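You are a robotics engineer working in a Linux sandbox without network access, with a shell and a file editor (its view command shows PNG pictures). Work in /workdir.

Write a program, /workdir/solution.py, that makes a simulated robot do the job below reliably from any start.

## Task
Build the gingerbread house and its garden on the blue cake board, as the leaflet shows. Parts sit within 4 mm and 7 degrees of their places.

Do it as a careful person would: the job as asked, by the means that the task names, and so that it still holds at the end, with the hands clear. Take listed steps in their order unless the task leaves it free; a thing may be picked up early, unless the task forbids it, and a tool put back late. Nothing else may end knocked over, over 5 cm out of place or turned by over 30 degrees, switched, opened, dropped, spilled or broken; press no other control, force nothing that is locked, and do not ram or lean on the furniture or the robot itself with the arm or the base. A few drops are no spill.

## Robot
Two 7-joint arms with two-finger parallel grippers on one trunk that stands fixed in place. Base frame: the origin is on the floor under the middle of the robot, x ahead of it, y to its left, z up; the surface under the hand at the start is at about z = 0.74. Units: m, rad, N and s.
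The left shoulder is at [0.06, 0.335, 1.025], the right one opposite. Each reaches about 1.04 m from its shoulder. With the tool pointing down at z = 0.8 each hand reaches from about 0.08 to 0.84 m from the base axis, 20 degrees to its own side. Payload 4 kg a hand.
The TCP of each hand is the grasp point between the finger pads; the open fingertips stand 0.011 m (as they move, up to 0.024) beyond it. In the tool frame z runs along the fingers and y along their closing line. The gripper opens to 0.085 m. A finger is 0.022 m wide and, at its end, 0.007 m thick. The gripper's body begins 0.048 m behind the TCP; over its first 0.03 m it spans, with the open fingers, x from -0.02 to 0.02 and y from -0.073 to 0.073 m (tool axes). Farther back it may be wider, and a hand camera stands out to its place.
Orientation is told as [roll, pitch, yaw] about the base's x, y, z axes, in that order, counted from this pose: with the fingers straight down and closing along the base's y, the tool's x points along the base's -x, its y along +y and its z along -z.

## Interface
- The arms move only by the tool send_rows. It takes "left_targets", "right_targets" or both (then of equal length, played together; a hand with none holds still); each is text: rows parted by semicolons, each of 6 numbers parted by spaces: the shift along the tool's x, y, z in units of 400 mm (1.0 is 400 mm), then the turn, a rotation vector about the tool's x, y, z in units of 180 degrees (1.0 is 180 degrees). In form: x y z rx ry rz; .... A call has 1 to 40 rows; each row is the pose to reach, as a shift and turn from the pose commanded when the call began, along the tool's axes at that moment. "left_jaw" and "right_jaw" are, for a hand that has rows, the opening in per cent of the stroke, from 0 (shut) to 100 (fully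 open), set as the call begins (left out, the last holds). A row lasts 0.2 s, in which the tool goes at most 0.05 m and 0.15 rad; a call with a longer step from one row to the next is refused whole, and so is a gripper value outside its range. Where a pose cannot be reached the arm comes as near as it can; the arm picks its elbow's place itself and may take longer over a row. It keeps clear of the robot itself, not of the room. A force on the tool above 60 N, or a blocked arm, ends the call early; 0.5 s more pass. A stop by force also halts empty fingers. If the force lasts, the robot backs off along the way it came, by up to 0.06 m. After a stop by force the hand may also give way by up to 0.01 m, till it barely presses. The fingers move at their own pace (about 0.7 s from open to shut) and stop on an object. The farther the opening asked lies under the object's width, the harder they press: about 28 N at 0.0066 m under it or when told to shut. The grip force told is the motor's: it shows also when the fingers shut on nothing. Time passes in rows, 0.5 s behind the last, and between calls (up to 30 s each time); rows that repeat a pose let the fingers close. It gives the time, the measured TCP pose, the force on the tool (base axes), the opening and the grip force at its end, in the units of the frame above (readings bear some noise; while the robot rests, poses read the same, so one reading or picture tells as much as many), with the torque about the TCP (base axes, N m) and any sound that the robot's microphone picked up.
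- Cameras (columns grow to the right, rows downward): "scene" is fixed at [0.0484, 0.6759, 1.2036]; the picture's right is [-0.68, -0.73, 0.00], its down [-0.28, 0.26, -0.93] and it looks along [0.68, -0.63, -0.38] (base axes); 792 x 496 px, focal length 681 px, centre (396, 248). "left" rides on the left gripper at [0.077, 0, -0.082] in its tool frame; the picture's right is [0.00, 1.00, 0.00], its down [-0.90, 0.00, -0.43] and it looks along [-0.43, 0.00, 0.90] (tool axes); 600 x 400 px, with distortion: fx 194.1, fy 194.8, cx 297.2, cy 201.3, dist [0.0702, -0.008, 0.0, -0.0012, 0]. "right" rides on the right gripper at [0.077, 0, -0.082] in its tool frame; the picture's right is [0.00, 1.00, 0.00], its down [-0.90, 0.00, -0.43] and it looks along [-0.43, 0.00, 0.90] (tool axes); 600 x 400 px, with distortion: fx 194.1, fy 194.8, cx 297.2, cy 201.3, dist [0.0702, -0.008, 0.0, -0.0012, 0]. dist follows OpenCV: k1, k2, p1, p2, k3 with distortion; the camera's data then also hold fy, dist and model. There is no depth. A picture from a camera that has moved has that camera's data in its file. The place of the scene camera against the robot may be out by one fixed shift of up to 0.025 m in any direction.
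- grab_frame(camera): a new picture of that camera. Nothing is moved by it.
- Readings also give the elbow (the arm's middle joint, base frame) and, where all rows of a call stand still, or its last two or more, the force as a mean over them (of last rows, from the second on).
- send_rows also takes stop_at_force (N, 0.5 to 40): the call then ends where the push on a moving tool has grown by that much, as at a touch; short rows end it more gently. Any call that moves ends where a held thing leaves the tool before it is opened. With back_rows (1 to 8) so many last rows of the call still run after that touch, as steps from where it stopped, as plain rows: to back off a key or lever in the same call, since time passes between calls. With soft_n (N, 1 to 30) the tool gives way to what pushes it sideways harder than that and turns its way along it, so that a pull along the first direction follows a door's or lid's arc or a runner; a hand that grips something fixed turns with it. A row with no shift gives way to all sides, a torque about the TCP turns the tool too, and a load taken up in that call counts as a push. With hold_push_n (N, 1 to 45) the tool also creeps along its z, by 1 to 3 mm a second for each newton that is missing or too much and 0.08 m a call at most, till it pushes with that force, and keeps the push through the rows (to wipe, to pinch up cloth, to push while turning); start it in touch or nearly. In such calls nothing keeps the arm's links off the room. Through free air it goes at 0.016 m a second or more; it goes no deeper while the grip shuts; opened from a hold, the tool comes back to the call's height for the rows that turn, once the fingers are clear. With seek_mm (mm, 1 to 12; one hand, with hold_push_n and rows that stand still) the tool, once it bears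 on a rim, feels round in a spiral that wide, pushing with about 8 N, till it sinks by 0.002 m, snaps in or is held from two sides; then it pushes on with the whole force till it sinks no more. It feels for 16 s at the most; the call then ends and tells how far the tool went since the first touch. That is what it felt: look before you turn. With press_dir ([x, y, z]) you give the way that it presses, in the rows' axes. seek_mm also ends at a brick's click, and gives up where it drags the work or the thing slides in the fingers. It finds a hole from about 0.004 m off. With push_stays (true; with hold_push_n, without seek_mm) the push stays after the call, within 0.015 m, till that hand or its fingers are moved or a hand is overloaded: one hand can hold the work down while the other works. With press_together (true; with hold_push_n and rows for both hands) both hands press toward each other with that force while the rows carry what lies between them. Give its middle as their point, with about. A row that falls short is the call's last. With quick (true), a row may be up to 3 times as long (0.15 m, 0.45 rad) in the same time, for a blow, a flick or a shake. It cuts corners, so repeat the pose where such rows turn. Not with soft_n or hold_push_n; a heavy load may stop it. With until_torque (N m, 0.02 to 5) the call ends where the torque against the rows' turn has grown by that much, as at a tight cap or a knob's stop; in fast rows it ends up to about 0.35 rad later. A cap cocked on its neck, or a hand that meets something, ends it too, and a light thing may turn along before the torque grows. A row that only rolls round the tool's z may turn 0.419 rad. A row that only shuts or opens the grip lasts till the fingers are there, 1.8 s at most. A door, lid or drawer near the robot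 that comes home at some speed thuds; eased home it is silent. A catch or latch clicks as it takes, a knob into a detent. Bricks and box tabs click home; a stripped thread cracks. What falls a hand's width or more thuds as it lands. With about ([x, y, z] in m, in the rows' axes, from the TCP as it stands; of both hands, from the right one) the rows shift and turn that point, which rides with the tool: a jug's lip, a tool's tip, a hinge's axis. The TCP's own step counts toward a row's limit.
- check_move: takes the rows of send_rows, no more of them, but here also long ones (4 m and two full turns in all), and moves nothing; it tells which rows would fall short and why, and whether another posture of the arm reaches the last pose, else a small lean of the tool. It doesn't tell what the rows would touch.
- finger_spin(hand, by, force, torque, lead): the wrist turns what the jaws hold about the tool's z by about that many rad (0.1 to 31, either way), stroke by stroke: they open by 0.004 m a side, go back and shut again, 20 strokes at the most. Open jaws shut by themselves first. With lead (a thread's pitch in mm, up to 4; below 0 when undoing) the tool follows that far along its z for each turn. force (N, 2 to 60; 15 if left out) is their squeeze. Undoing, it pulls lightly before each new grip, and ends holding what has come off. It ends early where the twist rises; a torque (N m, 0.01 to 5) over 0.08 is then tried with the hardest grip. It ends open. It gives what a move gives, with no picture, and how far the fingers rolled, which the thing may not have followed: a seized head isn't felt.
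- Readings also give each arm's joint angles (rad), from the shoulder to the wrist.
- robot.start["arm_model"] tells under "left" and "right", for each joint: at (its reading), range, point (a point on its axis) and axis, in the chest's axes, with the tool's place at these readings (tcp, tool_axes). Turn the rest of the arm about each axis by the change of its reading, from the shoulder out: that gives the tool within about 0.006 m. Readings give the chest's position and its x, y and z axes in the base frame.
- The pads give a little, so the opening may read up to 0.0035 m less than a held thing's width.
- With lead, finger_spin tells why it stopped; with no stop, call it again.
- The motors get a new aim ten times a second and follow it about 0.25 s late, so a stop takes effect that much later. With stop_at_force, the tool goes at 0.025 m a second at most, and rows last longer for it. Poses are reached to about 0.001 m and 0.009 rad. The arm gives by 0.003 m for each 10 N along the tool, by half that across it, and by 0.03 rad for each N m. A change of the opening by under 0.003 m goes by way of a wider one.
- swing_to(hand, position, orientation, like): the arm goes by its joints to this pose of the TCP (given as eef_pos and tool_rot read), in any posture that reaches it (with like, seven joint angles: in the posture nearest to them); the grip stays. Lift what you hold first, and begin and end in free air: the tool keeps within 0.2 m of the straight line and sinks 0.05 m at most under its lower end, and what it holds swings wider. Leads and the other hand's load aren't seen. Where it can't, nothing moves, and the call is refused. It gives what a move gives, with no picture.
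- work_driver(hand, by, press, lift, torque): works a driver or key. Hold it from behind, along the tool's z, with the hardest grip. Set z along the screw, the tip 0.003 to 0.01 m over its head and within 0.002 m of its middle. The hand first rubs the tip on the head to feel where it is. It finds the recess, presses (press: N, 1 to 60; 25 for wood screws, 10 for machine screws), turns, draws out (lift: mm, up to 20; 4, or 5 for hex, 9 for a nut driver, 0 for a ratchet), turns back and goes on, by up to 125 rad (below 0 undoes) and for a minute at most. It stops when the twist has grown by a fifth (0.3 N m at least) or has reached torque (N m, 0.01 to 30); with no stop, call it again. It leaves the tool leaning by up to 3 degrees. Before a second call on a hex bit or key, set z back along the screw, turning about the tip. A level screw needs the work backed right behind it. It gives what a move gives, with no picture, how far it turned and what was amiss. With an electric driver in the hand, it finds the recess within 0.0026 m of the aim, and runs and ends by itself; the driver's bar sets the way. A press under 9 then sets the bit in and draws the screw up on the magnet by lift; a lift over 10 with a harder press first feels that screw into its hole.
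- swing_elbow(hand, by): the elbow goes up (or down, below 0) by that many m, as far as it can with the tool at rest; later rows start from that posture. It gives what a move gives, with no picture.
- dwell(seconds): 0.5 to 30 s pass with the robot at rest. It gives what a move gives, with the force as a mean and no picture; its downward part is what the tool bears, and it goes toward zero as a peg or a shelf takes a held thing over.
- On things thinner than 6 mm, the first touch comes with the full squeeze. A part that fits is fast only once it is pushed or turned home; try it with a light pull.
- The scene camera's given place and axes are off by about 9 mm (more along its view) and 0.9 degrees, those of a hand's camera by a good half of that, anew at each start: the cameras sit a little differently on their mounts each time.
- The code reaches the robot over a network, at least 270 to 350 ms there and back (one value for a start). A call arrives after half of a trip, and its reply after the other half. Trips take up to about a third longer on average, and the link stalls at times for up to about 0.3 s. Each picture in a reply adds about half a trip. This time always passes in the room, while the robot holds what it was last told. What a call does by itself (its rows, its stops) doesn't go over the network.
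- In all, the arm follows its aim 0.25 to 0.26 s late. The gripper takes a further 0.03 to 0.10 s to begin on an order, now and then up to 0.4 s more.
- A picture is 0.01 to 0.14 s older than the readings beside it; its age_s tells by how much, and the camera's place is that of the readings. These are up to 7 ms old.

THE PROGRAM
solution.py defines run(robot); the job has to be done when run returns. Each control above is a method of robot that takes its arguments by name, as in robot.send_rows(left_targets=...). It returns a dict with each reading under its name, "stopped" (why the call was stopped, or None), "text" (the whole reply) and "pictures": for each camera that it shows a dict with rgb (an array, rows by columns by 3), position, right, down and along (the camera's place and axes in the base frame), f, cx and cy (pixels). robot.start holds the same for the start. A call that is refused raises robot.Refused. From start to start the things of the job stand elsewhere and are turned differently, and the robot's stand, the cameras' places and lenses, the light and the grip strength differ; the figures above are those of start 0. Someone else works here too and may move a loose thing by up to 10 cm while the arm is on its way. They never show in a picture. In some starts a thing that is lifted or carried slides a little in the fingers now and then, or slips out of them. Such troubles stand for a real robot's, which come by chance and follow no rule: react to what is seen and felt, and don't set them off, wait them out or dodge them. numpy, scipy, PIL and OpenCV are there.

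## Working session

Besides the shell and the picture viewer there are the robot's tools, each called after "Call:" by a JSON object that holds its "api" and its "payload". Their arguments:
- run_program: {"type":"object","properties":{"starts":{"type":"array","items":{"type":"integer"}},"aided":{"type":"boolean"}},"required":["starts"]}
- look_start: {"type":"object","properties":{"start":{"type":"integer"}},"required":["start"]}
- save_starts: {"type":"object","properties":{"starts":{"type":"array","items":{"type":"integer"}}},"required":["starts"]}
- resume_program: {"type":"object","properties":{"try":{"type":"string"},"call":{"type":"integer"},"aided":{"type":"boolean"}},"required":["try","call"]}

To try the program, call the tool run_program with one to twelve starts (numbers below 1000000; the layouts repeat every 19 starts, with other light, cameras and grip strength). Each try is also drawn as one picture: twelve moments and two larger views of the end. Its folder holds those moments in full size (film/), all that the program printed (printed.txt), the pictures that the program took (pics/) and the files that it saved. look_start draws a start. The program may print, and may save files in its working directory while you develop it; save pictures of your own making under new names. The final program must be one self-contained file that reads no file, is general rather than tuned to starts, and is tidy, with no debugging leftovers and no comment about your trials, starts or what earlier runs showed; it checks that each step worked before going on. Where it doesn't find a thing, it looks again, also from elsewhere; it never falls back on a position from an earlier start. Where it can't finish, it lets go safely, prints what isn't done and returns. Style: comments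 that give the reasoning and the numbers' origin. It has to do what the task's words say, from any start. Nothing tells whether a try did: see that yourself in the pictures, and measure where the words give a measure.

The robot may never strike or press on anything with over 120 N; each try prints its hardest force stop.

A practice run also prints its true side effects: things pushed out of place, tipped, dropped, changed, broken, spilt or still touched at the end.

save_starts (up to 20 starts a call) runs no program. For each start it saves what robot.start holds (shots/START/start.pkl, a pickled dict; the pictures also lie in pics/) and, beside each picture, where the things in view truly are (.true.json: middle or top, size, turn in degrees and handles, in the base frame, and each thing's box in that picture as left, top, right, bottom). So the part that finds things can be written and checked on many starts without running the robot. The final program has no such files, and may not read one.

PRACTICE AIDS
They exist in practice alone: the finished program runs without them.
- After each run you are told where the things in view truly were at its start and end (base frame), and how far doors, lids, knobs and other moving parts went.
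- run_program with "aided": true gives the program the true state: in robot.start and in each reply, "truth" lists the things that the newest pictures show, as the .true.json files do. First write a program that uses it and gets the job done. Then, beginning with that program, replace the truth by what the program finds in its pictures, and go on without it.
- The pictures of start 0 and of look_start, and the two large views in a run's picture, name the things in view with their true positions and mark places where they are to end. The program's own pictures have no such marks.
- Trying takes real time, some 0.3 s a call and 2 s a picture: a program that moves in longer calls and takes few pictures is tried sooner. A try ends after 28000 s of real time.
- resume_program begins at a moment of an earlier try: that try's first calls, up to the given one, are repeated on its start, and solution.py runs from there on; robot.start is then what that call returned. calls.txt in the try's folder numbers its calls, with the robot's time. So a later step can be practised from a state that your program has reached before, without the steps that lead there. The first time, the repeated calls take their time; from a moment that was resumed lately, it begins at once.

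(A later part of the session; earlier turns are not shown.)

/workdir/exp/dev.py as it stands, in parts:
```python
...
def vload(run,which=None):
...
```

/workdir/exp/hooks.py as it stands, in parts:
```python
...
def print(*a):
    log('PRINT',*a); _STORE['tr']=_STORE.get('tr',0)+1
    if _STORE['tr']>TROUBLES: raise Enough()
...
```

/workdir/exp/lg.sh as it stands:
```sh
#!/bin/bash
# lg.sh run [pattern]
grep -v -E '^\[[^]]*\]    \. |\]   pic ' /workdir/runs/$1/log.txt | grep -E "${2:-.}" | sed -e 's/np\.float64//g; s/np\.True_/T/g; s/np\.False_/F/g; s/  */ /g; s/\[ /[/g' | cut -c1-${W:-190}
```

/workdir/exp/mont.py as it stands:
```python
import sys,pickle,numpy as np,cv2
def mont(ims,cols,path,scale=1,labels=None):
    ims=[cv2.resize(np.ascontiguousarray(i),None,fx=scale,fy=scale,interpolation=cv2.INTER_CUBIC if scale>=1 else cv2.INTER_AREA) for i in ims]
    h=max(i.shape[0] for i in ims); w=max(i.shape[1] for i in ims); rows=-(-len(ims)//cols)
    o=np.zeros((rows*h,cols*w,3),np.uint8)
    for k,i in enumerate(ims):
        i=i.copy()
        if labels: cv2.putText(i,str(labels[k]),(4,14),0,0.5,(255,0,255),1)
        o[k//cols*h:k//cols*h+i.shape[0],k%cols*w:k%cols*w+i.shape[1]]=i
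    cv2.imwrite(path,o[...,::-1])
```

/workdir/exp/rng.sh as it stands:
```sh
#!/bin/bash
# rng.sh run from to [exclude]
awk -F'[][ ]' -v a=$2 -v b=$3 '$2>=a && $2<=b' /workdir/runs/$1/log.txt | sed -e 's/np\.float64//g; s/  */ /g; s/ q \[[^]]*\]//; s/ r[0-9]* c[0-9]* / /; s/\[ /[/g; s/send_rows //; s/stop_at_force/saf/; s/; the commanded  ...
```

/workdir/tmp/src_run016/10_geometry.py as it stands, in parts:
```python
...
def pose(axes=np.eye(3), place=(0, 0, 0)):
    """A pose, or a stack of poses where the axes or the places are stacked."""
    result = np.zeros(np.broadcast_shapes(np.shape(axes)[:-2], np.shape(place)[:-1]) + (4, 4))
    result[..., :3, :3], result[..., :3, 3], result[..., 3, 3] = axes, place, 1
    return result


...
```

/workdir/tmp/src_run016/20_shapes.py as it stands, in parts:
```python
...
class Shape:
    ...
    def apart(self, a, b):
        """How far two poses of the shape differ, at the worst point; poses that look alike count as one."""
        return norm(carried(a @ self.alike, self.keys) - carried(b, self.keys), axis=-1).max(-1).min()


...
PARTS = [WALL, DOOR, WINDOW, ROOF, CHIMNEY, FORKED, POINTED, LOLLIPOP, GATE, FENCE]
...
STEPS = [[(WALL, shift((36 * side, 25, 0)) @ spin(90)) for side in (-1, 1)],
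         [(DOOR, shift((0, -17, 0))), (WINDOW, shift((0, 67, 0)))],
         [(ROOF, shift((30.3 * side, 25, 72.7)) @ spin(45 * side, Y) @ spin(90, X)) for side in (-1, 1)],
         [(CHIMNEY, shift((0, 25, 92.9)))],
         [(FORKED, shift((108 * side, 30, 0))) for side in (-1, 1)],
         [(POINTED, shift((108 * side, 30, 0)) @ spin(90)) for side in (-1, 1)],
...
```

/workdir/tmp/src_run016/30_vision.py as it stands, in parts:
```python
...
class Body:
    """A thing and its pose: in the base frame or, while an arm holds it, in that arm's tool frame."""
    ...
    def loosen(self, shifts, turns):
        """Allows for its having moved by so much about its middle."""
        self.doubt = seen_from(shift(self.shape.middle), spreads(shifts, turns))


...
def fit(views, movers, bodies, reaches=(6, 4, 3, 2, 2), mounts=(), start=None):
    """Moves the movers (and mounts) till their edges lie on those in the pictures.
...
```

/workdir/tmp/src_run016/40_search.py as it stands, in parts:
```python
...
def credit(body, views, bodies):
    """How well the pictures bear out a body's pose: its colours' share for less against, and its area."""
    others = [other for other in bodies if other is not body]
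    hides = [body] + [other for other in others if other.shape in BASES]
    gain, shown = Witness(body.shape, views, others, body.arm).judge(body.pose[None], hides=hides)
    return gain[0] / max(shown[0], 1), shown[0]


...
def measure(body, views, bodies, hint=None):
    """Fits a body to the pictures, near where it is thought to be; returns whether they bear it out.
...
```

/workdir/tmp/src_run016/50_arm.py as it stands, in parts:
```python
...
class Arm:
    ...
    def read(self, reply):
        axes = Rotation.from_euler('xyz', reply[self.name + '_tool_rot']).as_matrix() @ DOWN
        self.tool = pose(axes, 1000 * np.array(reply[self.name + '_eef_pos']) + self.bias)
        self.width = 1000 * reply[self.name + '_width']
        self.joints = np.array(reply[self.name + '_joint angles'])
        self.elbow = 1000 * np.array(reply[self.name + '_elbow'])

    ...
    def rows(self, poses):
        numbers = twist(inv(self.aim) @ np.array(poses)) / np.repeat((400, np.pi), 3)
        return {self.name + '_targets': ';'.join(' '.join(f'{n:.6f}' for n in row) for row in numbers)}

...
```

View /workdir/tmp/o.png

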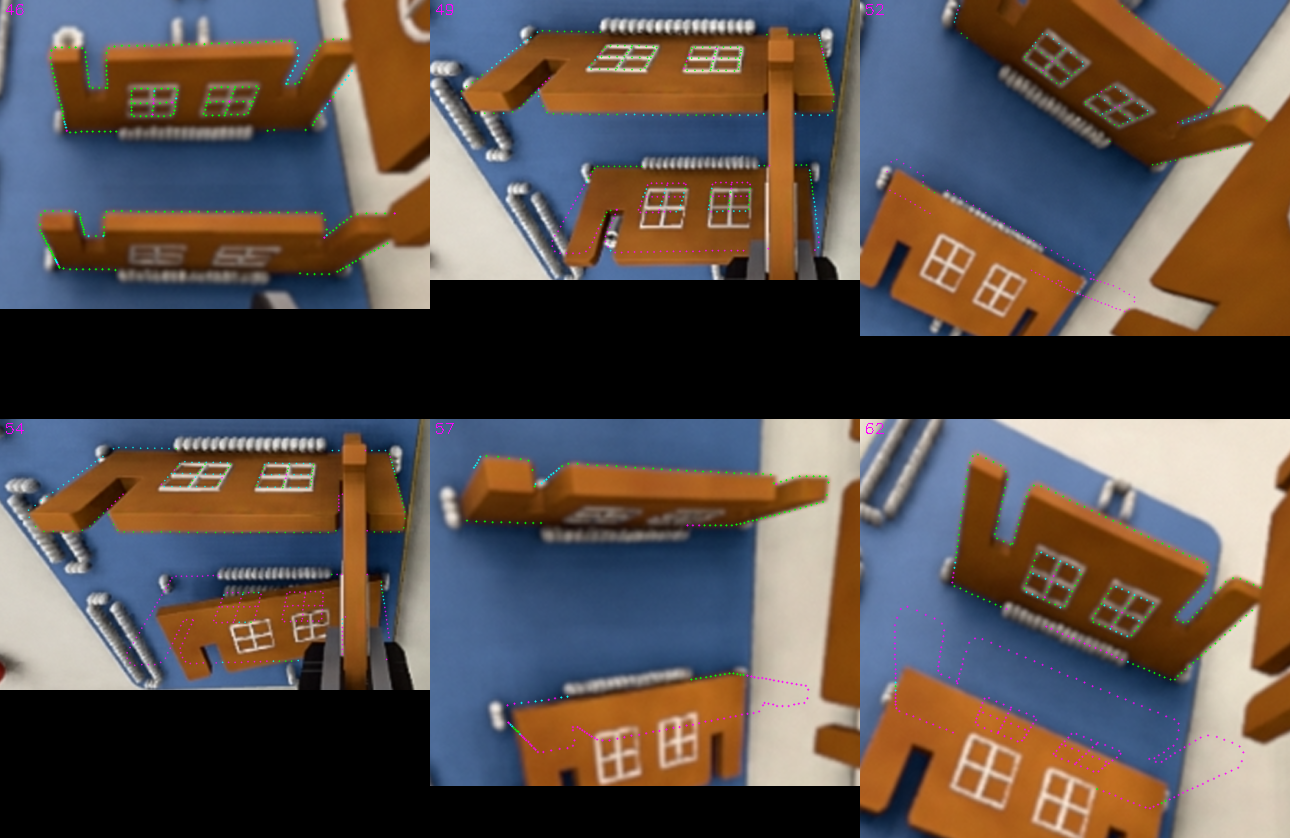

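```bash
cd /workdir && W=170 bash exp/lg.sh 016_start9 'PRINT|RELEASE lolli|SITS lolli|TAKE.*lolli|PUT.*lolli|aside|RECOUNT' | sed 's/ r[0-9]* c[0-9]* / /' | tail -42; W=190 bash exp/rng.sh 016_start22 690 730 'pic|   \. | \. left| \. right' | uniq -c -f2 | head -50
```

```text
[307 s472] PRINT Trouble: the roof panel has slipped in the left hand.
[308 s473] RECOUNT [707. -195. 799.]
[729 s1095] TAKE right lollipop w23.1 at [-13. -0. 69.] z [0.63 -0. -0.78] y [0.2 -1. 0.2] lean 18 wider ((0.0),) [370. -319. 742.]
[746 s1134] PUT right lollipop [80. -35. 0.]
[793 s1210] RELEASE lollipop 0.11 [0.6 0.1 -0. -0.3 -1. 0.3]
[816 s1243] PRINT Trouble: the lollipop does not sit.
[816 s1243] RECOUNT [607. -27. 784.]
[840 s1293] TAKE left lollipop w23.1 at [1. 3. 69.] z [-0.08 -0.2 -0.98] y [0.2 -1. 0.2] lean 5 wider ((0.0),) [607. -27. 784.]
[854 s1315] PUT left lollipop [-80. -35. 0.]
[896 s1376] RELEASE lollipop 0.11 [-0.3 -0.5 -0.3 -0.9 0.4 -0.3]
[919 s1407] PRINT Trouble: the lollipop does not sit.
[919 s1407] RECOUNT [606. 131. 785.]
[948 s1460] TAKE left lollipop w23.1 at [-3. 2. 69.] z [0.17 -0.14 -0.98] y [0.2 -1. 0.2] lean 16 wider ((0.0),) [605. 131. 785.]
[963 s1486] PUT left lollipop [80. -35. 0.]
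[995 s1545] RELEASE lollipop 0.47 [4.3 1.8 -0.6 2.7 -5.4 1.4]
[1014 s1575] PRINT Trouble: the lollipop does not sit.
[1014 s1575] RECOUNT [605. -28. 784.]
[1050 s1643] TAKE left lollipop w23.1 at [1. 2. 63.] z [-0.08 -0.2 -0.98] y [-0.2 1. -0.2] lean 7 wider ((0.0),) [606. -28. 785.]
[1067 s1669] PUT left lollipop [80. -35. 0.]
[1088 s1706] RELEASE lollipop 0.60 [0.3 1.6 2.1 0.9 -1.5 0.8]
[1101 s1726] put SITS lollipop 0.49 [0.3 1.5 -1.1 0.2 0.8 0.8] (18.6s)
[1101 s1726] TAKE left lollipop w23.1 at [2. -20. 58.] z [-0.11 0.96 -0.27] y [1. 0.1 0.1] lean 11 wider ((0.0),) [437. -34. 750.]
[1120 s1765] PUT left lollipop [-80. -35. 0.]
[1154 s1825] RELEASE lollipop 0.36 [0.8 -0.6 1.1 -1.6 -0.6 0.3]
[1171 s1852] PRINT Trouble: the lollipop does not sit.
[1171 s1852] RECOUNT [605. 133. 784.]
[1210 s1912] TAKE left lollipop w23.2 at [5. 0. 68.] z [-0.29 0. -0.96] y [0.9 0.3 -0.3] lean 15 wider ((0.0),) [605. 132. 785.]
[1225 s1940] PUT left lollipop [-80. -35. 0.]
[1266 s2010] RELEASE lollipop 0.25 [0.8 0.5 -0.4 1.5 -0.3 -0.2]
[1281 s2034] PRINT Trouble: the lollipop does not sit.
[1281 s2034] RECOUNT [604. 133. 784.]
[1304 s2083] TAKE left lollipop w23.2 at [5. 0. 68.] z [-0.29 0. -0.96] y [-0.9 -0.3 0.3] lean 12 wider ((0.0),) [604. 132. 784.]
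[1319 s2110] PUT left lollipop [-80. -35. 0.]
[1339 s2146] RELEASE lollipop 0.31 [-1.2 2.8 0.3 3.7 1.7 -0.9]
[1344 s2151] put SITS lollipop 0.21 [0.2 0.6 0.5 -0. 0. -0.8] (13.6s)
[1515 s2412] RECOUNT [638. 55. 754.]
[1540 s2458] PRINT All parts sit in their places.
      1 [692 s1007] follow cake board True [123, 124] moved [-0.3 0. -0. 0. -0. 0. ] [510. 0.86] (0.3s)
      1 [692 s1007] measure pointed tree half True [123, 124] moved [-0.2 0.3 1.1 -0.1 0.3 1.1] blur 0.88 fit 162 0.77 credit 0.78 872 (0.4s)
      1 [692 s1007] put SITS pointed tree half 0.47 [0.6 1.3 1.2 0.1 0.1 0.5] (7.3s)
      1 [692 s1007] choose lollipop 34.8 right (12.3s)
      1 [692 s1007] choose lollipop 8.0 left (11.9s)
      1 [696 s1043] TAKE left lollipop w23.2 at [-4. 20. 59.] z [0.2 -0.92 -0.33] y [-0.9 -0.3 0.3] lean 20 wider ((0.0),) [372. -319. 751.]
      1 [704 s1053] CHECK left hand would fall short: row 8, 9, 10 (row 8: the arm would meet the other arm; short by 0.006 m and 0.087 rad; no clear posture reaches the last pose from here; it does
      1 [704 s1053] ROOM [[30.0, 30.0, 30.0, 30.0, 30.0, 30.0, 30.0, 30.0, 30.0, 30.0], [30.0, 30.0, 30.0, 30.0, 30.0, 30.0, 30.0, 30.0, 30.0, 30.0], [166.0, 161.0, 156.0, 152.0, 149.0, 146.0, 143.0
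      1 [705 s1053] CHECK left hand would fall short: row 8, 9, 10 (row 8: the arm would meet the other arm; short by 0.006 m and 0.087 rad; no clear posture reaches the last pose from here; it does
      1 [705 s1053] ROOM [[30.0, 30.0, 30.0, 30.0, 30.0, 30.0, 30.0, 30.0, 30.0, 30.0], [30.0, 30.0, 30.0, 30.0, 30.0, 30.0, 30.0, 30.0, 30.0, 30.0], [166.0, 161.0, 156.0, 152.0, 149.0, 146.0, 143.0
      1 [706 s1053] CHECK left hand would fall short: row 8, 9, 10 (row 8: the arm would meet the other arm; short by 0.006 m and 0.087 rad; no clear posture reaches the last pose from here; it does
      1 [706 s1053] ROOM [[30.0, 30.0, 30.0, 30.0, 30.0, 30.0, 30.0, 30.0, 30.0, 30.0], [30.0, 30.0, 30.0, 30.0, 30.0, 30.0, 30.0, 30.0, 30.0, 30.0], [166.0, 161.0, 156.0, 152.0, 149.0, 146.0, 143.0
      1 [706 s1053] PRINT Trouble: the left arm has no free way.
      1 [706 s1053] choose lollipop 35.6 right (13.0s)
      1 [706 s1053] choose lollipop 8.9 left (12.3s)
      1 [706 s1053] TAKE left lollipop w23.2 at [-4. 20. 59.] z [0.2 -0.92 -0.33] y [-0.9 -0.3 0.3] lean 20 wider ((0.0),) [372. -319. 751.]
      1 [707 s1053] CHECK left hand would fall short: row 8, 9, 10 (row 8: the arm would meet the other arm; short by 0.006 m and 0.087 rad; no clear posture reaches the last pose from here; it does
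      1 [707 s1053] ROOM [[30.0, 30.0, 30.0, 30.0, 30.0, 30.0, 30.0, 30.0, 30.0, 30.0], [30.0, 30.0, 30.0, 30.0, 30.0, 30.0, 30.0, 30.0, 30.0, 30.0], [166.0, 161.0, 156.0, 152.0, 149.0, 146.0, 143.0
      1 [708 s1053] CHECK left hand would fall short: row 8, 9, 10 (row 8: the arm would meet the other arm; short by 0.006 m and 0.087 rad; no clear posture reaches the last pose from here; it does
      1 [708 s1053] ROOM [[30.0, 30.0, 30.0, 30.0, 30.0, 30.0, 30.0, 30.0, 30.0, 30.0], [30.0, 30.0, 30.0, 30.0, 30.0, 30.0, 30.0, 30.0, 30.0, 30.0], [166.0, 161.0, 156.0, 152.0, 149.0, 146.0, 143.0
      1 [709 s1053] CHECK left hand would fall short: row 8, 9, 10 (row 8: the arm would meet the other arm; short by 0.006 m and 0.087 rad; no clear posture reaches the last pose from here; it does
      1 [709 s1053] ROOM [[30.0, 30.0, 30.0, 30.0, 30.0, 30.0, 30.0, 30.0, 30.0, 30.0], [30.0, 30.0, 30.0, 30.0, 30.0, 30.0, 30.0, 30.0, 30.0, 30.0], [166.0, 161.0, 156.0, 152.0, 149.0, 146.0, 143.0
      1 [709 s1053] PRINT Trouble: the left arm has no free way.
      1 [709 s1053] choose lollipop 35.3 right (13.4s)
      1 [709 s1053] choose lollipop 8.1 left (12.8s)
      1 [709 s1053] TAKE left lollipop w23.2 at [-4. 20. 59.] z [0.2 -0.92 -0.33] y [-0.9 -0.3 0.3] lean 20 wider ((0.0),) [372. -319. 751.]
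      1 [710 s1053] CHECK left hand would fall short: row 8, 9, 10 (row 8: the arm would meet the other arm; short by 0.006 m and 0.087 rad; no clear posture reaches the last pose from here; it does
      1 [710 s1053] ROOM [[30.0, 30.0, 30.0, 30.0, 30.0, 30.0, 30.0, 30.0, 30.0, 30.0], [30.0, 30.0, 30.0, 30.0, 30.0, 30.0, 30.0, 30.0, 30.0, 30.0], [166.0, 161.0, 156.0, 152.0, 149.0, 146.0, 143.0
      1 [711 s1053] CHECK left hand would fall short: row 8, 9, 10 (row 8: the arm would meet the other arm; short by 0.006 m and 0.087 rad; no clear posture reaches the last pose from here; it does
      1 [711 s1053] ROOM [[30.0, 30.0, 30.0, 30.0, 30.0, 30.0, 30.0, 30.0, 30.0, 30.0], [30.0, 30.0, 30.0, 30.0, 30.0, 30.0, 30.0, 30.0, 30.0, 30.0], [166.0, 161.0, 156.0, 152.0, 149.0, 146.0, 143.0
      1 [712 s1053] CHECK left hand would fall short: row 8, 9, 10 (row 8: the arm would meet the other arm; short by 0.006 m and 0.087 rad; no clear posture reaches the last pose from here; it does
      1 [712 s1053] ROOM [[30.0, 30.0, 30.0, 30.0, 30.0, 30.0, 30.0, 30.0, 30.0, 30.0], [30.0, 30.0, 30.0, 30.0, 30.0, 30.0, 30.0, 30.0, 30.0, 30.0], [166.0, 161.0, 156.0, 152.0, 149.0, 146.0, 143.0
      1 [712 s1053] PRINT Trouble: the left arm has no free way.
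      1 [712 s1053] choose lollipop 36.0 right (13.3s)
      1 [712 s1053] choose lollipop 10.8 left (12.8s)
      1 [712 s1053] TAKE left lollipop w23.2 at [-4. 20. 59.] z [0.2 -0.92 -0.33] y [-0.9 -0.3 0.3] lean 20 wider ((0.0),) [372. -319. 751.]
      1 [713 s1053] CHECK left hand would fall short: row 8, 9, 10 (row 8: the arm would meet the other arm; short by 0.006 m and 0.087 rad; no clear posture reaches the last pose from here; it does
      1 [713 s1053] ROOM [[30.0, 30.0, 30.0, 30.0, 30.0, 30.0, 30.0, 30.0, 30.0, 30.0], [30.0, 30.0, 30.0, 30.0, 30.0, 30.0, 30.0, 30.0, 30.0, 30.0], [166.0, 161.0, 156.0, 152.0, 149.0, 146.0, 143.0
      1 [714 s1053] CHECK left hand would fall short: row 8, 9, 10 (row 8: the arm would meet the other arm; short by 0.006 m and 0.087 rad; no clear posture reaches the last pose from here; it does
      1 [714 s1053] ROOM [[30.0, 30.0, 30.0, 30.0, 30.0, 30.0, 30.0, 30.0, 30.0, 30.0], [30.0, 30.0, 30.0, 30.0, 30.0, 30.0, 30.0, 30.0, 30.0, 30.0], [166.0, 161.0, 156.0, 152.0, 149.0, 146.0, 143.0
      1 [715 s1053] CHECK left hand would fall short: row 8, 9, 10 (row 8: the arm would meet the other arm; short by 0.006 m and 0.087 rad; no clear posture reaches the last pose from here; it does
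      1 [715 s1053] ROOM [[30.0, 30.0, 30.0, 30.0, 30.0, 30.0, 30.0, 30.0, 30.0, 30.0], [30.0, 30.0, 30.0, 30.0, 30.0, 30.0, 30.0, 30.0, 30.0, 30.0], [166.0, 161.0, 156.0, 152.0, 149.0, 146.0, 143.0
      1 [715 s1053] PRINT Trouble: the left arm has no free way.
      1 [715 s1053] choose lollipop 36.2 right (14.2s)
      1 [715 s1053] choose lollipop 11.0 left (13.9s)
      1 [715 s1053] easiest lollipop 4808 3.9 left (1.2s)
      1 [715 s1053] TAKE left lollipop w23.0 at [-6. 19. 55.] z [0.32 -0.95 -0.06] y [0.9 0.3 -0.1] lean 6 wider (np.int64(0),) [372. -319. 751.]
      1 [723 s1182] measure ball True [126] moved [-1.2 -0.6 0. 0.1 -0.1 0.4] blur 2.38 fit 74 0.95 credit 0.81 534 (0.2s)
      1 [723 s1182] measure lollipop True [126] moved [-1.6 0.2 -0.5 -0.1 -0.2 -1. ] blur 1.22 fit 117 0.97 credit 1.40 529 (0.7s)
      1 [730 s1192] take got 23.4 (2.5s)
```

```bash
cd /workdir && grep -m1 -A1 -E '^\[704 .*CHECK' runs/016_start22/log.txt | cut -c1-900; W=200 bash exp/lg.sh 016_start22 'PRINT|RELEASE lolli|SITS lolli|TAKE.*lolli|PUT.*lolli|aside|RECOUNT|CHECK|swing|route' | sed 's/ r[0-9]* c[0-9]* / /' | awk -F'[[ ]' '$2>714' | cut -c1-150; grep -E '^\[(69[3-9]|70[0-4]|71[6-9]|72[0-3]) ' runs/016_start22/log.txt | grep '  \. ' | sed 's/ r[0-9]* c[0-9]* / /; s/  */ /g' | cut -c1-140
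```

```text
[704 r2010 c249 s1053] CHECK left hand would fall short: row 8, 9, 10 (row 8: the arm would meet the other arm; short by 0.006 m and 0.087 rad; no clear posture reaches the last pose from here; it does with the tool turned by [-0.227, -0.087, -0.087] rad about the base axes)
[704 r2010 c249 s1053] ROOM [[30.0, 30.0, 30.0, 30.0, 30.0, 30.0, 30.0, 30.0, 30.0, 30.0], [30.0, 30.0, 30.0, 30.0, 30.0, 30.0, 30.0, 30.0, 30.0, 30.0], [166.0, 161.0, 156.0, 152.0, 149.0, 146.0, 143.0, 141.0, 140.0, 139.0]] elbow off [np.float64(54.0), np.float64(52.0)] [ 1.1   0.9  -0.34  1.05  0.55  1.24  0.1 ]
[715 s1053] CHECK left hand would fall short: row 8, 9, 10 (row 8: the arm would meet the other arm; short by 0.006 m and 0.087 rad; no clear posture 
[715 s1053] PRINT Trouble: the left arm has no free way.
[715 s1053] TAKE left lollipop w23.0 at [-6. 19. 55.] z [0.32 -0.95 -0.06] y [0.9 0.3 -0.1] lean 6 wider (np.int64(0),) [372. -319. 751.]
[745 s1222] TAKE right lollipop w5.5 at [11. 11. 4.] z [-0.61 -0.61 0.5 ] y [0.7 -0.7 0. ] lean 37 wider () HANDOVER [636. -217. 812.]
[779 s1278] TAKE left lollipop w23.0 at [4. 6. 67.] z [-0.22 -0.37 -0.9 ] y [-0.3 -0.9 0.4] lean 45 wider () HANDOVER [439. 372. 813.]
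[799 s1310] PUT left lollipop [-80. -35. 0.]
[833 s1364] RELEASE lollipop 0.31 [-1.1 0.6 -0.2 -0.1 0.1 -0.4]
[838 s1369] put SITS lollipop 0.33 [0.1 0.5 -0.6 -0.3 -1.1 -0.5] (11.9s)
[838 s1369] TAKE right lollipop w23.1 at [2. 18. 64.] z [-0.1 -0.83 -0.55] y [-0.8 -0.3 0.6] lean 26 wider ((0.0),) [518. -351. 756.]
[856 s1401] PUT right lollipop [80. -35. 0.]
[890 s1456] RELEASE lollipop 0.55 [-2.3 4.7 1.8 5.8 2.9 -1.9]
[895 s1463] put SITS lollipop 0.36 [-0.6 3.4 1.1 4.3 0.8 -1.8] (10.9s)
[897 s1475] CHECK right hand would fall short: row 1, 2, 3, 4, 5, 6, 7, 8, 9 (row 1: the arm would meet the other arm; short by 0.034 m and 0.0 rad; a
[903 s1482] CHECK left hand would fall short: row 7, 8, 9 (row 7: the arm would meet the other arm; short by 0.012 m and 0.105 rad; no clear posture r
[904 s1482] CHECK left hand would fall short: row 6, 7 (row 6: the arm would meet the other arm; short by 0.007 m and 0.052 rad; no clear posture reac
[905 s1482] CHECK left hand would fall short: row 6, 7 (row 6: the arm would meet the other arm; short by 0.007 m and 0.052 rad; no clear posture reac
[907 s1486] CHECK right hand would fall short: row 1, 2, 3, 4, 5, 6, 7, 8, 9 (row 1: the arm would meet the other arm; short by 0.034 m and 0.0 rad; a
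[907 s1486] PRINT Trouble: the left arm has no free way.
[1089 s1761] RECOUNT [521. 20. 752.]
[1120 s1821] PRINT All parts sit in their places.
[694 s1041] . send_rows right 7 [ 419.2 -336.6 922.4] q [-0.01 0.48 0.26 1.73 -0.3 1.28 0.87] F [-0.1, 0.2, -0.2] w 0.0362 
[696 s1043] . send_rows right 8 [ 398.3 -600.6 978.5] q [-0.33 0.38 0.5 1.65 -0.19 1.16 0.86] F [0.1, 1.2, 0.3] w 0.0362 
[697 s1045] . send_rows left 1 {'left_jaw': 42.35} [411.8 -0.9 897.8] q [ 0.92 0.55 0.27 1.62 -0.18 0.98 -2.08] F [-0.5, 0.3, 0.1] w 0.0363 
[699 s1047] . send_rows left 8 [387.6 -73.8 892.2] q [ 0.96 0.61 0.06 1.53 0.04 0.96 -1.48] F [-0.3, 0.3, -0.8] w 0.0363 
[701 s1050] . send_rows left 9 [ 362.5 -157.4 887.4] q [ 1.01 0.73 -0.16 1.33 0.31 1.06 -0.75] F [0.8, -0.4, -0.1] w 0.0363 
[703 s1053] . send_rows left 9 [ 334.3 -238.8 883.5] q [ 1.1 0.9 -0.34 1.05 0.55 1.24 0.1 ] F [0.7, -0.2, -0.2] w 0.0363 
[717 s1176] . send_rows left 7 [ 335.5 -270.2 884.1] q [ 1.13 0.95 -0.22 0.91 0.37 1.26 -0.52] F [-0.6, 0.5, 0.2] w 0.0363 
[719 s1179] . send_rows left 9 [ 339.8 -312.6 883.8] q [ 1.16 1.04 -0.07 0.69 0.12 1.33 -1.4 ] F [0.2, 0.7, 0.2] w 0.0363 
[722 s1182] . send_rows left 3 [ 344.8 -316.7 816.3] q [ 1.15 1.12 -0.09 0.73 0.14 1.21 -1.41] F [0.5, 0.9, -0.2] w 0.0363 
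```

View /workdir/runs/016_start22/film.png

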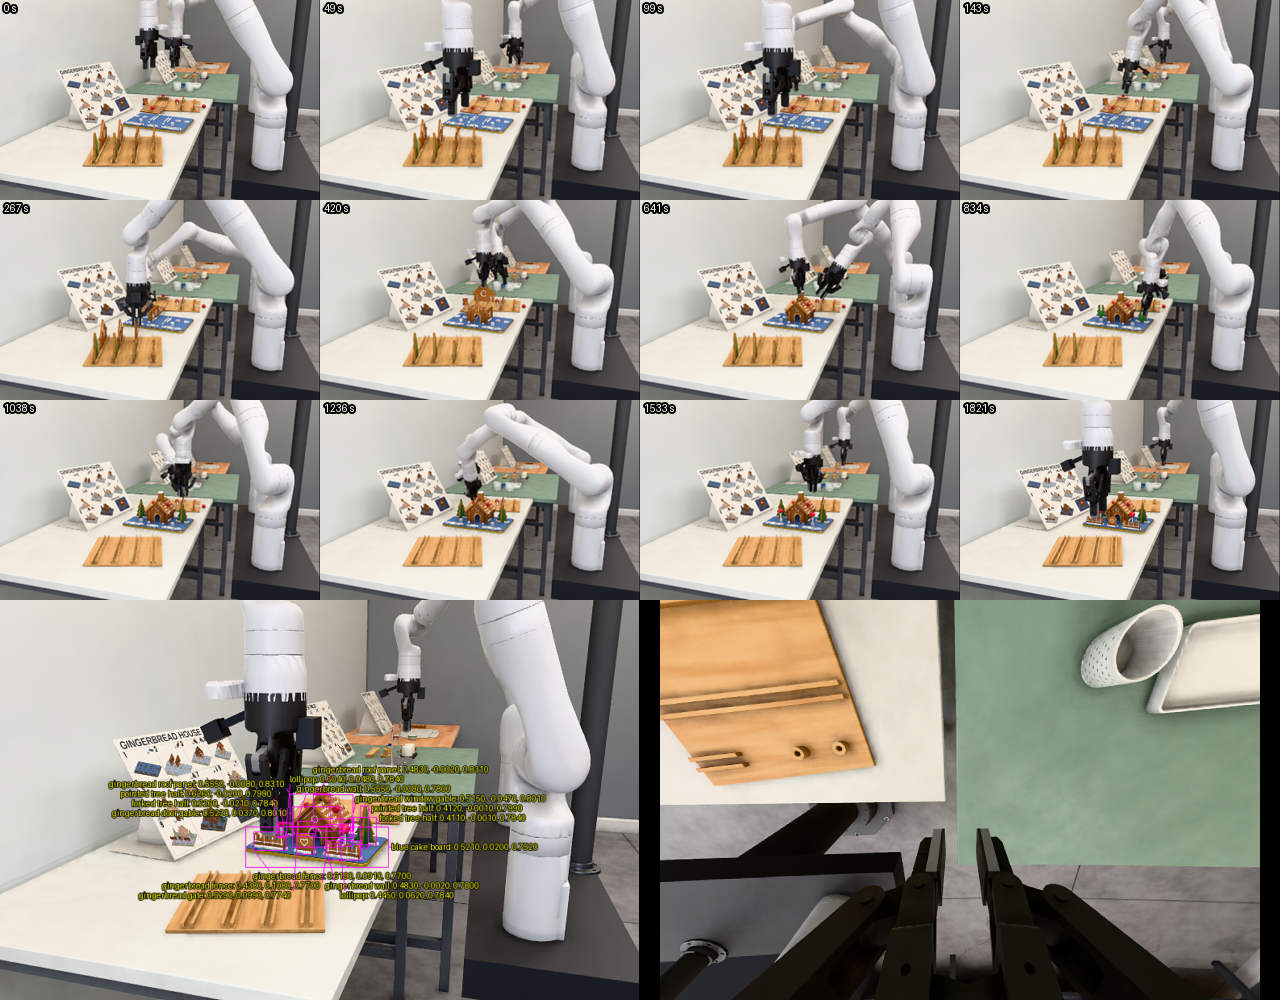

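```bash
cd /workdir && for s in 9 12 15 35 18 19 22; do echo "== $s"; for h in left right; do grep "send_rows $h" runs/016_start$s/log.txt | tail -1 | sed 's/ r[0-9]* c[0-9]* / /; s/  */ /g' | cut -c1-140; done; done; tail -12 runs/016_start22/log.txt | sed 's/ r[0-9]* c[0-9]* / /; s/  */ /g' | cut -c1-150; grep -E '^\[(89[5-9]|90[0-9]|91[0-5]) ' runs/016_start22/log.txt | sed 's/ r[0-9]* c[0-9]* / /; s/  */ /g; s/np.float64//g' | grep -v -E 'measure|follow|pic' | cut -c1-330 | head -40; grep -c CHECK runs/01[456]_start*/log.txt | tr '\n' ' '
```

```text
== 9
[1540 s2458] . send_rows left 10 [400.2 600.4 979.6] q [-0.36 0.37 0.43 1.65 -0.17 1.16 0.83] F [0.0, -0.5, -0.3] w 0.0203 
[1521 s2423] . send_rows right 9 [ 400.2 -599.8 979.6] q [-0.35 0.37 0.46 1.65 -0.18 1.16 0.85] F [0.7, -0.1, 1.0] w 0.052 
== 12
[1158 s1794] . send_rows left 10 [401.8 601.9 982. ] q [-0.62 0.36 0.07 1.62 -0.03 1.16 0.7 ] F [-0.3, 0.6, -0.2] w 0.0199 
[1177 s1842] . send_rows right 12 [ 400.6 -598.1 979.4] q [-0.24 0.39 0.61 1.66 -0.24 1.18 0.91] F [0.5, 0.4, 0.1] w 0.0199 
== 15
[1265 s1990] . send_rows left 9 [401.6 601.6 978.2] q [-0.22 0.4 0.65 1.65 -0.27 1.18 0.93] F [-0.3, 0.2, 0.5] w 0.0358 
[1285 s2033] . send_rows right 9 [ 399.7 -601.3 978.7] q [-0.55 0.36 0.19 1.64 -0.07 1.15 0.75] F [-0.6, 0.2, 0.0] w 0.0198 
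== 35
[1199 s1895] . send_rows left 8 [399.3 597.8 978.2] q [-0.59 0.35 0.11 1.65 -0.05 1.14 0.71] F [-0.2, -0.2, 0.2] w 0.0201 
[1179 s1858] . send_rows right 9 [ 400.6 -600. 980.8] q [-0.12 0.42 0.78 1.66 -0.3 1.19 0.98] F [-0.2, -0.1, -0.3] w 0.0364 
== 18
[1187 s1834] . send_rows left 11 [399. 603. 980.] q [-0.36 0.38 0.45 1.64 -0.18 1.17 0.86] F [-1.3, -0.3, -0.7] w 0.0358 
[1166 s1789] . send_rows right 9 [ 400.9 -599.1 979.3] q [-0.61 0.36 0.08 1.64 -0.03 1.14 0.7 ] F [0.3, -0.7, -0.4] w 0.0364 
== 19
[1238 s2016] . send_rows left 11 [399.5 600.6 980.2] q [-0.54 0.36 0.18 1.64 -0.07 1.15 0.74] F [0.0, 0.0, 0.9] w 0.036 
[1213 s1963] . send_rows right 8 [ 398.3 -601. 980.7] q [-0.37 0.37 0.42 1.65 -0.15 1.16 0.83] F [0.1, 0.6, 0.5] w 0.0201 
== 22
[1120 s1821] . send_rows left 9 [399.3 601.6 983.9] q [-0.34 0.37 0.47 1.64 -0.18 1.17 0.85] F [0.2, 0.6, 0.3] w 0.0518 
[1095 s1773] . send_rows right 10 [ 400. -601.7 978.9] q [-0.36 0.37 0.45 1.65 -0.17 1.15 0.84] F [0.2, 0.5, 1.5] w 0.0199 
[1116 s1800] measure ball True [184, 185, 186] moved [-0.1 -0.2 -0.2 0.1 -0. -0. ] blur 0.89 fit 218 0.92 credit 0.92 523 (0.6s)
[1116 s1800] measure lollipop True [184, 185, 186] moved [ 1.2 -0.8 -0.2 -0.6 -1.5 -0. ] blur 0.91 fit 265 0.86 credit 0.98 540 (2.4s)
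[1116 s1800] measure roof panel True [184, 185, 186] moved [-0.5 0.2 -0.7 0.1 0. 0. ] blur 0.60 fit 378 0.87 credit 0.81 3551 (0.7s)
[1116 s1800] measure ball True [186, 185, 184] moved [ 0.6 -0.2 1.2 0.1 0.2 -0. ] blur 0.82 fit 184 0.97 credit 0.97 679 (0.6s)
[1116 s1800] measure lollipop True [186, 185, 184] moved [0.3 0. 1.2 0.4 0.6 0. ] blur 0.92 fit 211 0.95 credit 1.00 688 (2.1s)
[1116 s1800] measure chimney True [184, 186, 185] moved [ 0.5 0.7 -0.2 1.1 -0.9 -0.5] blur 0.82 fit 85 0.67 credit 1.04 299 (0.6s)
[1116 s1800] recount done (15.2s)
[1118 s1818] . send_rows left 8 [541.7 334.6 939.9] q [ 0.05 0.5 0.17 1.55 -0.17 1.1 0.89] F [0.2, -0.7, 0.3] w 0.0518 
[1120 s1821] . send_rows left 9 [399.3 601.6 983.9] q [-0.34 0.37 0.47 1.64 -0.18 1.17 0.85] F [0.2, 0.6, 0.3] w 0.0518 
[1120 s1821] PRINT All parts sit in their places.
[1120 s1821] SEATS [('wall', 0.39), ('wall', 0.11), ('door g', 0.23), ('window', 0.24), ('forked', 0.21), ('forked', 0.17), ('pointe', 0.36), ('pointe
[1120 s1821] END; open [] memory MB 387
[895 s1463] put SITS lollipop 0.36 [-0.6 3.4 1.1 4.3 0.8 -1.8] (10.9s)
[895 s1463] choose fence 2.0 left (6.0s)
[896 s1475] . swing_elbow right 1 {'by': 0.17} [404.9 97.6 844.8] q [ 1.82 1.51 1.5 1.18 -0.53 1.39 -0.84] F [0.0, 0.0, 0.4] w 0.0363 
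[897 s1475] CHECK right hand would fall short: row 1, 2, 3, 4, 5, 6, 7, 8, 9 (row 1: the arm would meet the other arm; short by 0.034 m and 0.0 rad; another posture of the arm reaches the last pose)
[897 s1475] ROOM [[30.0, 30.0, 30.0, 30.0, 30.0, 30.0, 30.0, 30.0, 30.0], [30.0, 30.0, 30.0, 30.0, 30.0, 30.0, 30.0, 30.0, 30.0], [161.0, 138.0, 118.0, 101.0, 101.0, 107.0, 118.0, 135.0, 154.0]] elbow off [(41.0), (258.0)] [ 1.82 1.51 1.5 1.18 -0.53 1.39 -0.84]
[897 s1475] TAKE left fence w7.0 at [-12. 0. 45.] z [ 0.13 -0. -0.99] y [0. 1. 0.] lean 7 wider ((0.0),) [ 473. -271. 765.]
[898 s1477] . send_rows left 1 {'left_jaw': 18.82} [519.2 125.4 835.1] q [ 0.15 1.13 -0.28 0.88 -0.07 1.71 0.99] F [-0.6, -0.4, 0.0] w 0.0157 
[900 s1480] . send_rows left 8 [513.5 86.2 944. ] q [ 0.23 0.97 -0.23 0.81 -0.16 1.84 0.58] F [0.1, -1.2, 0.6] w 0.0157 
[902 s1482] . send_rows left 9 [498.2 -33.4 943.4] q [ 0.53 0.88 -0.01 0.88 -0.29 1.62 -0.48] F [0.0, 0.4, 0.9] w 0.0157 
[903 s1482] CHECK left hand would fall short: row 7, 8, 9 (row 7: the arm would meet the other arm; short by 0.012 m and 0.105 rad; no clear posture reaches the last pose from here; it does with the tool turned by [0.035, -0.262, 0.035] rad about the base axes)
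[903 s1482] ROOM [[30.0, 30.0, 30.0, 30.0, 30.0, 30.0, 30.0, 30.0, 30.0], [30.0, 30.0, 30.0, 30.0, 30.0, 30.0, 30.0, 30.0, 30.0], [210.0, 211.0, 211.0, 212.0, 213.0, 214.0, 214.0, 213.0, 211.0]] elbow off [(6.0), (258.0)] [ 0.53 0.88 -0.01 0.88 -0.29 1.62 -0.48]
[904 s1482] CHECK left hand would fall short: row 6, 7 (row 6: the arm would meet the other arm; short by 0.007 m and 0.052 rad; no clear posture reaches the last pose from here; it does with the tool turned by [-0.017, -0.262, 0.035] rad about the base axes)
[904 s1482] ROOM [[30.0, 30.0, 30.0, 30.0, 30.0, 30.0, 30.0], [30.0, 30.0, 30.0, 30.0, 30.0, 30.0, 30.0], [210.0, 210.0, 211.0, 212.0, 212.0, 213.0, 213.0]] elbow off [(6.0), (258.0)] [ 0.53 0.88 -0.01 0.88 -0.29 1.62 -0.48]
[905 s1482] CHECK left hand would fall short: row 6, 7 (row 6: the arm would meet the other arm; short by 0.007 m and 0.052 rad; no clear posture reaches the last pose from here; it does with the tool turned by [-0.017, -0.262, 0.035] rad about the base axes)
[905 s1482] ROOM [[30.0, 30.0, 30.0, 30.0, 30.0, 30.0, 30.0], [30.0, 30.0, 30.0, 30.0, 30.0, 30.0, 30.0], [210.0, 210.0, 211.0, 212.0, 212.0, 213.0, 213.0]] elbow off [(6.0), (258.0)] [ 0.53 0.88 -0.01 0.88 -0.29 1.62 -0.48]
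[906 s1486] . swing_elbow right 1 {'by': 0.17} [405. 97.7 844.8] q [ 1.68 1.23 0.87 1.17 0.09 1.29 -1.26] F [-0.1, 0.4, 0.2] w 0.0363 
[907 s1486] CHECK right hand would fall short: row 1, 2, 3, 4, 5, 6, 7, 8, 9 (row 1: the arm would meet the other arm; short by 0.034 m and 0.0 rad; another posture of the arm reaches the last pose)
[907 s1486] ROOM [[30.0, 30.0, 30.0, 30.0, 30.0, 30.0, 30.0, 30.0, 30.0], [30.0, 30.0, 30.0, 30.0, 30.0, 30.0, 30.0, 30.0, 30.0], [112.0, 101.0, 86.0, 73.0, 73.0, 60.0, 52.0, 44.0, 44.0]] elbow off [(6.0), (149.0)] [ 1.68 1.23 0.87 1.17 0.09 1.29 -1.26]
[907 s1486] PRINT Trouble: the left arm has no free way.
[907 s1486] choose fence 2.2 left (4.9s)
[909 s1494] . send_rows left 8 [ 478.3 99.6 1021.4] q [ 0.38 0.58 0.01 1.18 -0.21 1.6 -0.33] F [0.2, 0.1, 0.0] w 0.0157 
[911 s1497] . send_rows left 9 [ 431.1 399.7 1020.5] q [-0.09 0.28 0.15 1.62 -0.06 1.37 0.27] F [-0.5, -0.3, 0.0] w 0.0157 
[913 s1500] . send_rows left 9 [400.3 599. 983.1] q [-0.45 0.36 0.31 1.64 -0.12 1.16 0.78] F [-0.5, 1.0, -0.3] w 0.0157 
[914 s1503] . swing_elbow right 1 {'by': 0.05} [405.1 97.7 844.8] q [ 1.47 1.1 0.34 1.16 0.56 1.39 -1.57] F [-0.2, -0.8, -0.3] w 0.0363 
runs/014_start20/log.txt:3 runs/014_start21/log.txt:0 runs/014_start23/log.txt:0 runs/014_start25/log.txt:0 runs/014_start26/log.txt:0 runs/014_start32/log.txt:16 runs/014_start36/log.txt:0 runs/015_start10/log.txt:0 runs/015_start11/log.txt:0 runs/015_start14/log.txt:0 runs/015_start40/log.txt:0 runs/015_start55/log.txt:0 runs/015_start8/log.txt:0 runs/016_start12/log.txt:0 runs/016_start15/log.txt:0 runs/016_start18/log.txt:0 runs/016_start19/log.txt:0 runs/016_start22/log.txt:17 runs/016_start24/log.txt:0 runs/016_start35/log.txt:0 runs/016_start9/log.txt:0 
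```

```bash
cd /workdir && cat > tmp/a.py <<'EOF'
exec(open('exp/dev.py').read())
import copy
for R in sys.argv[1:]:
    N=len(glob.glob(f'runs/{R}/v[0-9]*.pkl')); rows=[]; t0=time.process_time()
    for n0 in range(24,N,20):
        A,V=vload(R,list(range(n0,min(n0+20,N))))
        for n,v in V.items():
            B=v.bodies; bd=B[0]
            for b in B:
                if b.shape in PARTS and b.arm is None and any(s is b.shape and b.shape.apart(b.pose,bd.pose@p)<5 for s,p in sum(STEPS,[])):
                    c,a=credit(b,[v],B)
                    if a>300 and c<.65:
                        t=Body(b.shape,b.pose); t.loosen(1,.01)
                        sh,f=fit([v],[t],[x for x in B if x is not b],(2,2))[0]; v.wobble.pose=np.eye(4)
                        rows.append((n,b.shape.name[:6],round(c,2),int(a),int(sh),round(f,2)))
                    elif a>300: rows.append(None)
    bad=[r for r in rows if r and r[5]<.45 and r[4]>30]
    print(R,len(rows),sum(r is not None for r in rows),'cpu %.0f'%(time.process_time()-t0),' '.join('%d:%s c%.2f a%d n%d f%.2f;'%r for r in bad[:22]),len(bad),flush=True)
EOF
export OMP_NUM_THREADS=1 OPENBLAS_NUM_THREADS=1; (python tmp/a.py 016_start24 016_start9 016_start12 016_start15 > tmp/a1.txt &  python tmp/a.py 016_start35 016_start18 016_start19 016_start22 > tmp/a2.txt; wait); cat tmp/a1.txt tmp/a2.txt
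```

```text
016_start24 173 75 cpu 36 48:wall c-0.16 a1381 n99 f0.14; 50:wall c0.51 a1485 n52 f0.06; 51:wall c0.58 a2201 n190 f0.16; 52:wall c0.30 a1731 n90 f0.03; 53:wall c0.53 a1367 n51 f0.10; 54:wall c0.44 a3975 n187 f0.07; 55:wall c0.41 a1206 n72 f0.07; 56:wall c0.57 a2225 n189 f0.08; 57:wall c0.55 a1980 n111 f0.25; 59:wall c0.59 a3641 n187 f0.14; 60:wall c-0.24 a4466 n191 f0.03; 61:wall c0.58 a2175 n188 f0.12; 62:wall c-0.32 a5170 n218 f0.01; 63:wall c-0.05 a1659 n115 f0.13; 64:wall c0.09 a1354 n87 f0.06; 65:wall c0.46 a3825 n187 f0.06; 66:wall c0.58 a1299 n48 f0.08; 67:wall c0.58 a2168 n198 f0.11; 68:wall c0.32 a1650 n87 f0.05; 69:wall c0.58 a1339 n48 f0.08; 70:wall c0.43 a3883 n188 f0.09; 71:wall c0.49 a1745 n52 f0.08; 74
016_start9 522 66 cpu 96 108:forked c0.60 a568 n78 f0.10; 120:forked c0.59 a340 n67 f0.34; 122:roof p c0.52 a454 n51 f0.25; 128:forked c0.48 a322 n117 f0.36; 134:lollip c0.43 a528 n74 f0.11; 144:pointe c0.63 a831 n108 f0.36; 150:lollip c0.13 a321 n93 f0.13; 185:lollip c0.55 a461 n94 f0.36; 199:roof p c0.56 a541 n39 f0.28; 216:lollip c0.58 a616 n76 f0.26; 218:forked c0.51 a708 n85 f0.33; 11
016_start12 337 68 cpu 67 75:roof p c-0.14 a712 n68 f0.40; 76:roof p c0.15 a671 n45 f0.38; 78:roof p c-0.25 a696 n67 f0.30; 101:roof p c-0.04 a501 n68 f0.37; 107:roof p c0.46 a543 n67 f0.18; 120:roof p c0.37 a796 n65 f0.26; 121:roof p c0.45 a1600 n87 f0.39; 123:pointe c0.54 a806 n41 f0.20; 140:pointe c0.55 a1694 n69 f0.06; 143:pointe c0.54 a760 n47 f0.32; 144:forked c0.49 a576 n112 f0.29; 146:forked c0.49 a578 n113 f0.26; 147:forked c0.20 a1030 n95 f0.26; 150:forked c0.41 a1288 n108 f0.19; 151:forked c0.41 a1257 n108 f0.20; 159:forked c0.50 a320 n61 f0.36; 169:fence c0.47 a1725 n106 f0.09; 183:pointe c0.54 a471 n113 f0.34; 18
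016_start15 372 55 cpu 75 126:forked c-0.06 a454 n68 f0.41; 127:lollip c0.43 a302 n78 f0.13; 130:roof p c0.32 a515 n65 f0.20; 141:pointe c0.38 a351 n39 f0.41; 151:lollip c0.15 a575 n97 f0.09; 159:pointe c0.46 a1104 n50 f0.34; 170:roof p c0.41 a369 n51 f0.41; 179:roof p c0.01 a1067 n37 f0.38; 186:pointe c0.59 a1211 n68 f0.19; 9
016_start35 332 44 cpu 70 109:forked c0.46 a362 n102 f0.38; 114:forked c0.60 a390 n97 f0.40; 122:pointe c0.61 a307 n70 f0.37; 136:lollip c0.61 a505 n83 f0.22; 165:forked c0.58 a1089 n51 f0.41; 167:pointe c0.58 a740 n86 f0.17; 6
016_start18 401 62 cpu 64 78:roof p c0.15 a725 n69 f0.26; 103:forked c0.51 a611 n107 f0.27; 103:roof p c0.59 a1269 n60 f0.18; 111:roof p c0.24 a370 n55 f0.36; 123:pointe c0.45 a1033 n124 f0.21; 124:pointe c0.50 a1073 n122 f0.44; 126:forked c0.57 a354 n48 f0.04; 181:roof p c0.45 a942 n71 f0.30; 182:roof p c0.52 a1015 n70 f0.24; 184:roof p c0.44 a787 n71 f0.20; 187:fence c0.40 a521 n39 f0.33; 188:roof p c0.56 a469 n42 f0.36; 12
016_start19 328 42 cpu 73 97:roof p c0.55 a733 n54 f0.13; 112:roof p c0.19 a526 n62 f0.29; 128:door g c0.51 a318 n66 f0.38; 133:forked c0.55 a346 n78 f0.35; 134:roof p c0.50 a645 n32 f0.38; 143:forked c0.53 a332 n107 f0.25; 160:forked c0.45 a483 n95 f0.08; 160:roof p c0.65 a815 n31 f0.13; 170:forked c0.56 a860 n90 f0.41; 182:pointe c0.62 a570 n126 f0.33; 184:forked c0.53 a738 n106 f0.27; 11
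016_start22 315 37 cpu 64 78:roof p c0.21 a416 n54 f0.44; 79:roof p c0.46 a655 n73 f0.23; 98:forked c0.46 a328 n145 f0.43; 110:roof p c0.10 a397 n63 f0.40; 116:forked c0.57 a342 n106 f0.42; 119:roof p c0.17 a378 n56 f0.38; 124:roof p c0.62 a366 n50 f0.28; 7
```

```bash
cd /workdir && cat > tmp/a.py <<'EOF'
exec(open('exp/dev.py').read())
for R in sys.argv[1:]:
    N=len(glob.glob(f'runs/{R}/v[0-9]*.pkl')); rows=[]; t0=time.process_time(); k=0
    for n0 in range(24,N,20):
        A,V=vload(R,list(range(n0-1,min(n0+20,N))))
        for n,v in list(V.items())[1:]:
          for vs in ([v],[V[n-1],v]):
            B=v.bodies; bd=B[0]
            if len(vs)>1 and (vs[0].arm is v.arm or norm(vs[0].tools[v.arm]-v.tools[v.arm])>1): continue
            k+=1
            for b in B:
                if b.shape in PARTS and b.arm is None and any(s is b.shape and b.shape.apart(b.pose,bd.pose@p)<5 for s,p in sum(STEPS,[])):
                    c,a=credit(b,vs,B)
                    if a>1300 and c<.6:
                        was=b.pose; b.loosen(1.5,.03); r=measure(b,vs,B); d=b.shape.apart(b.pose,was); b.pose=was
                        for x in vs: x.wobble.pose=np.eye(4)
                        rows.append((n,len(vs),b.shape.name[:6],c,a,r,d))
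    bad=[r for r in rows if not r[5] or r[6]>4]
    print(R,k,len(rows),len(bad),' '.join('%d/%d:%s c%.2f a%d %d d%.1f;'%r for r in bad[:9]),flush=True)
EOF
export OMP_NUM_THREADS=1 OPENBLAS_NUM_THREADS=1; (python tmp/a.py 016_start24 016_start9 016_start12 016_start15 > tmp/a1.txt &  python tmp/a.py 016_start35 016_start18 016_start19 016_start22 > tmp/a2.txt; wait); cat tmp/a1.txt tmp/a2.txt
```

```text
016_start24 130 71 69 48/1:wall c-0.16 a1381 1 d9.7; 49/2:wall c0.57 a5284 1 d11.0; 50/1:wall c0.51 a1485 1 d4.3; 51/1:wall c0.58 a2201 1 d12.9; 52/1:wall c0.30 a1731 0 d0.0; 52/2:wall c0.46 a3933 0 d0.0; 53/1:wall c0.53 a1367 1 d5.6; 54/1:wall c0.44 a3975 0 d0.0; 54/2:wall c0.46 a5342 0 d0.0;
016_start9 298 2 0 
016_start12 206 6 1 140/1:pointe c0.58 a1921 1 d5.4;
016_start15 230 8 0 
016_start35 217 1 0 
016_start18 217 10 3 184/2:door g c0.59 a6698 1 d22.4; 184/2:lollip c0.27 a1381 1 d4.2; 185/2:roof p c0.57 a2016 1 d4.6;
016_start19 222 3 0 
016_start22 212 0 0 
```

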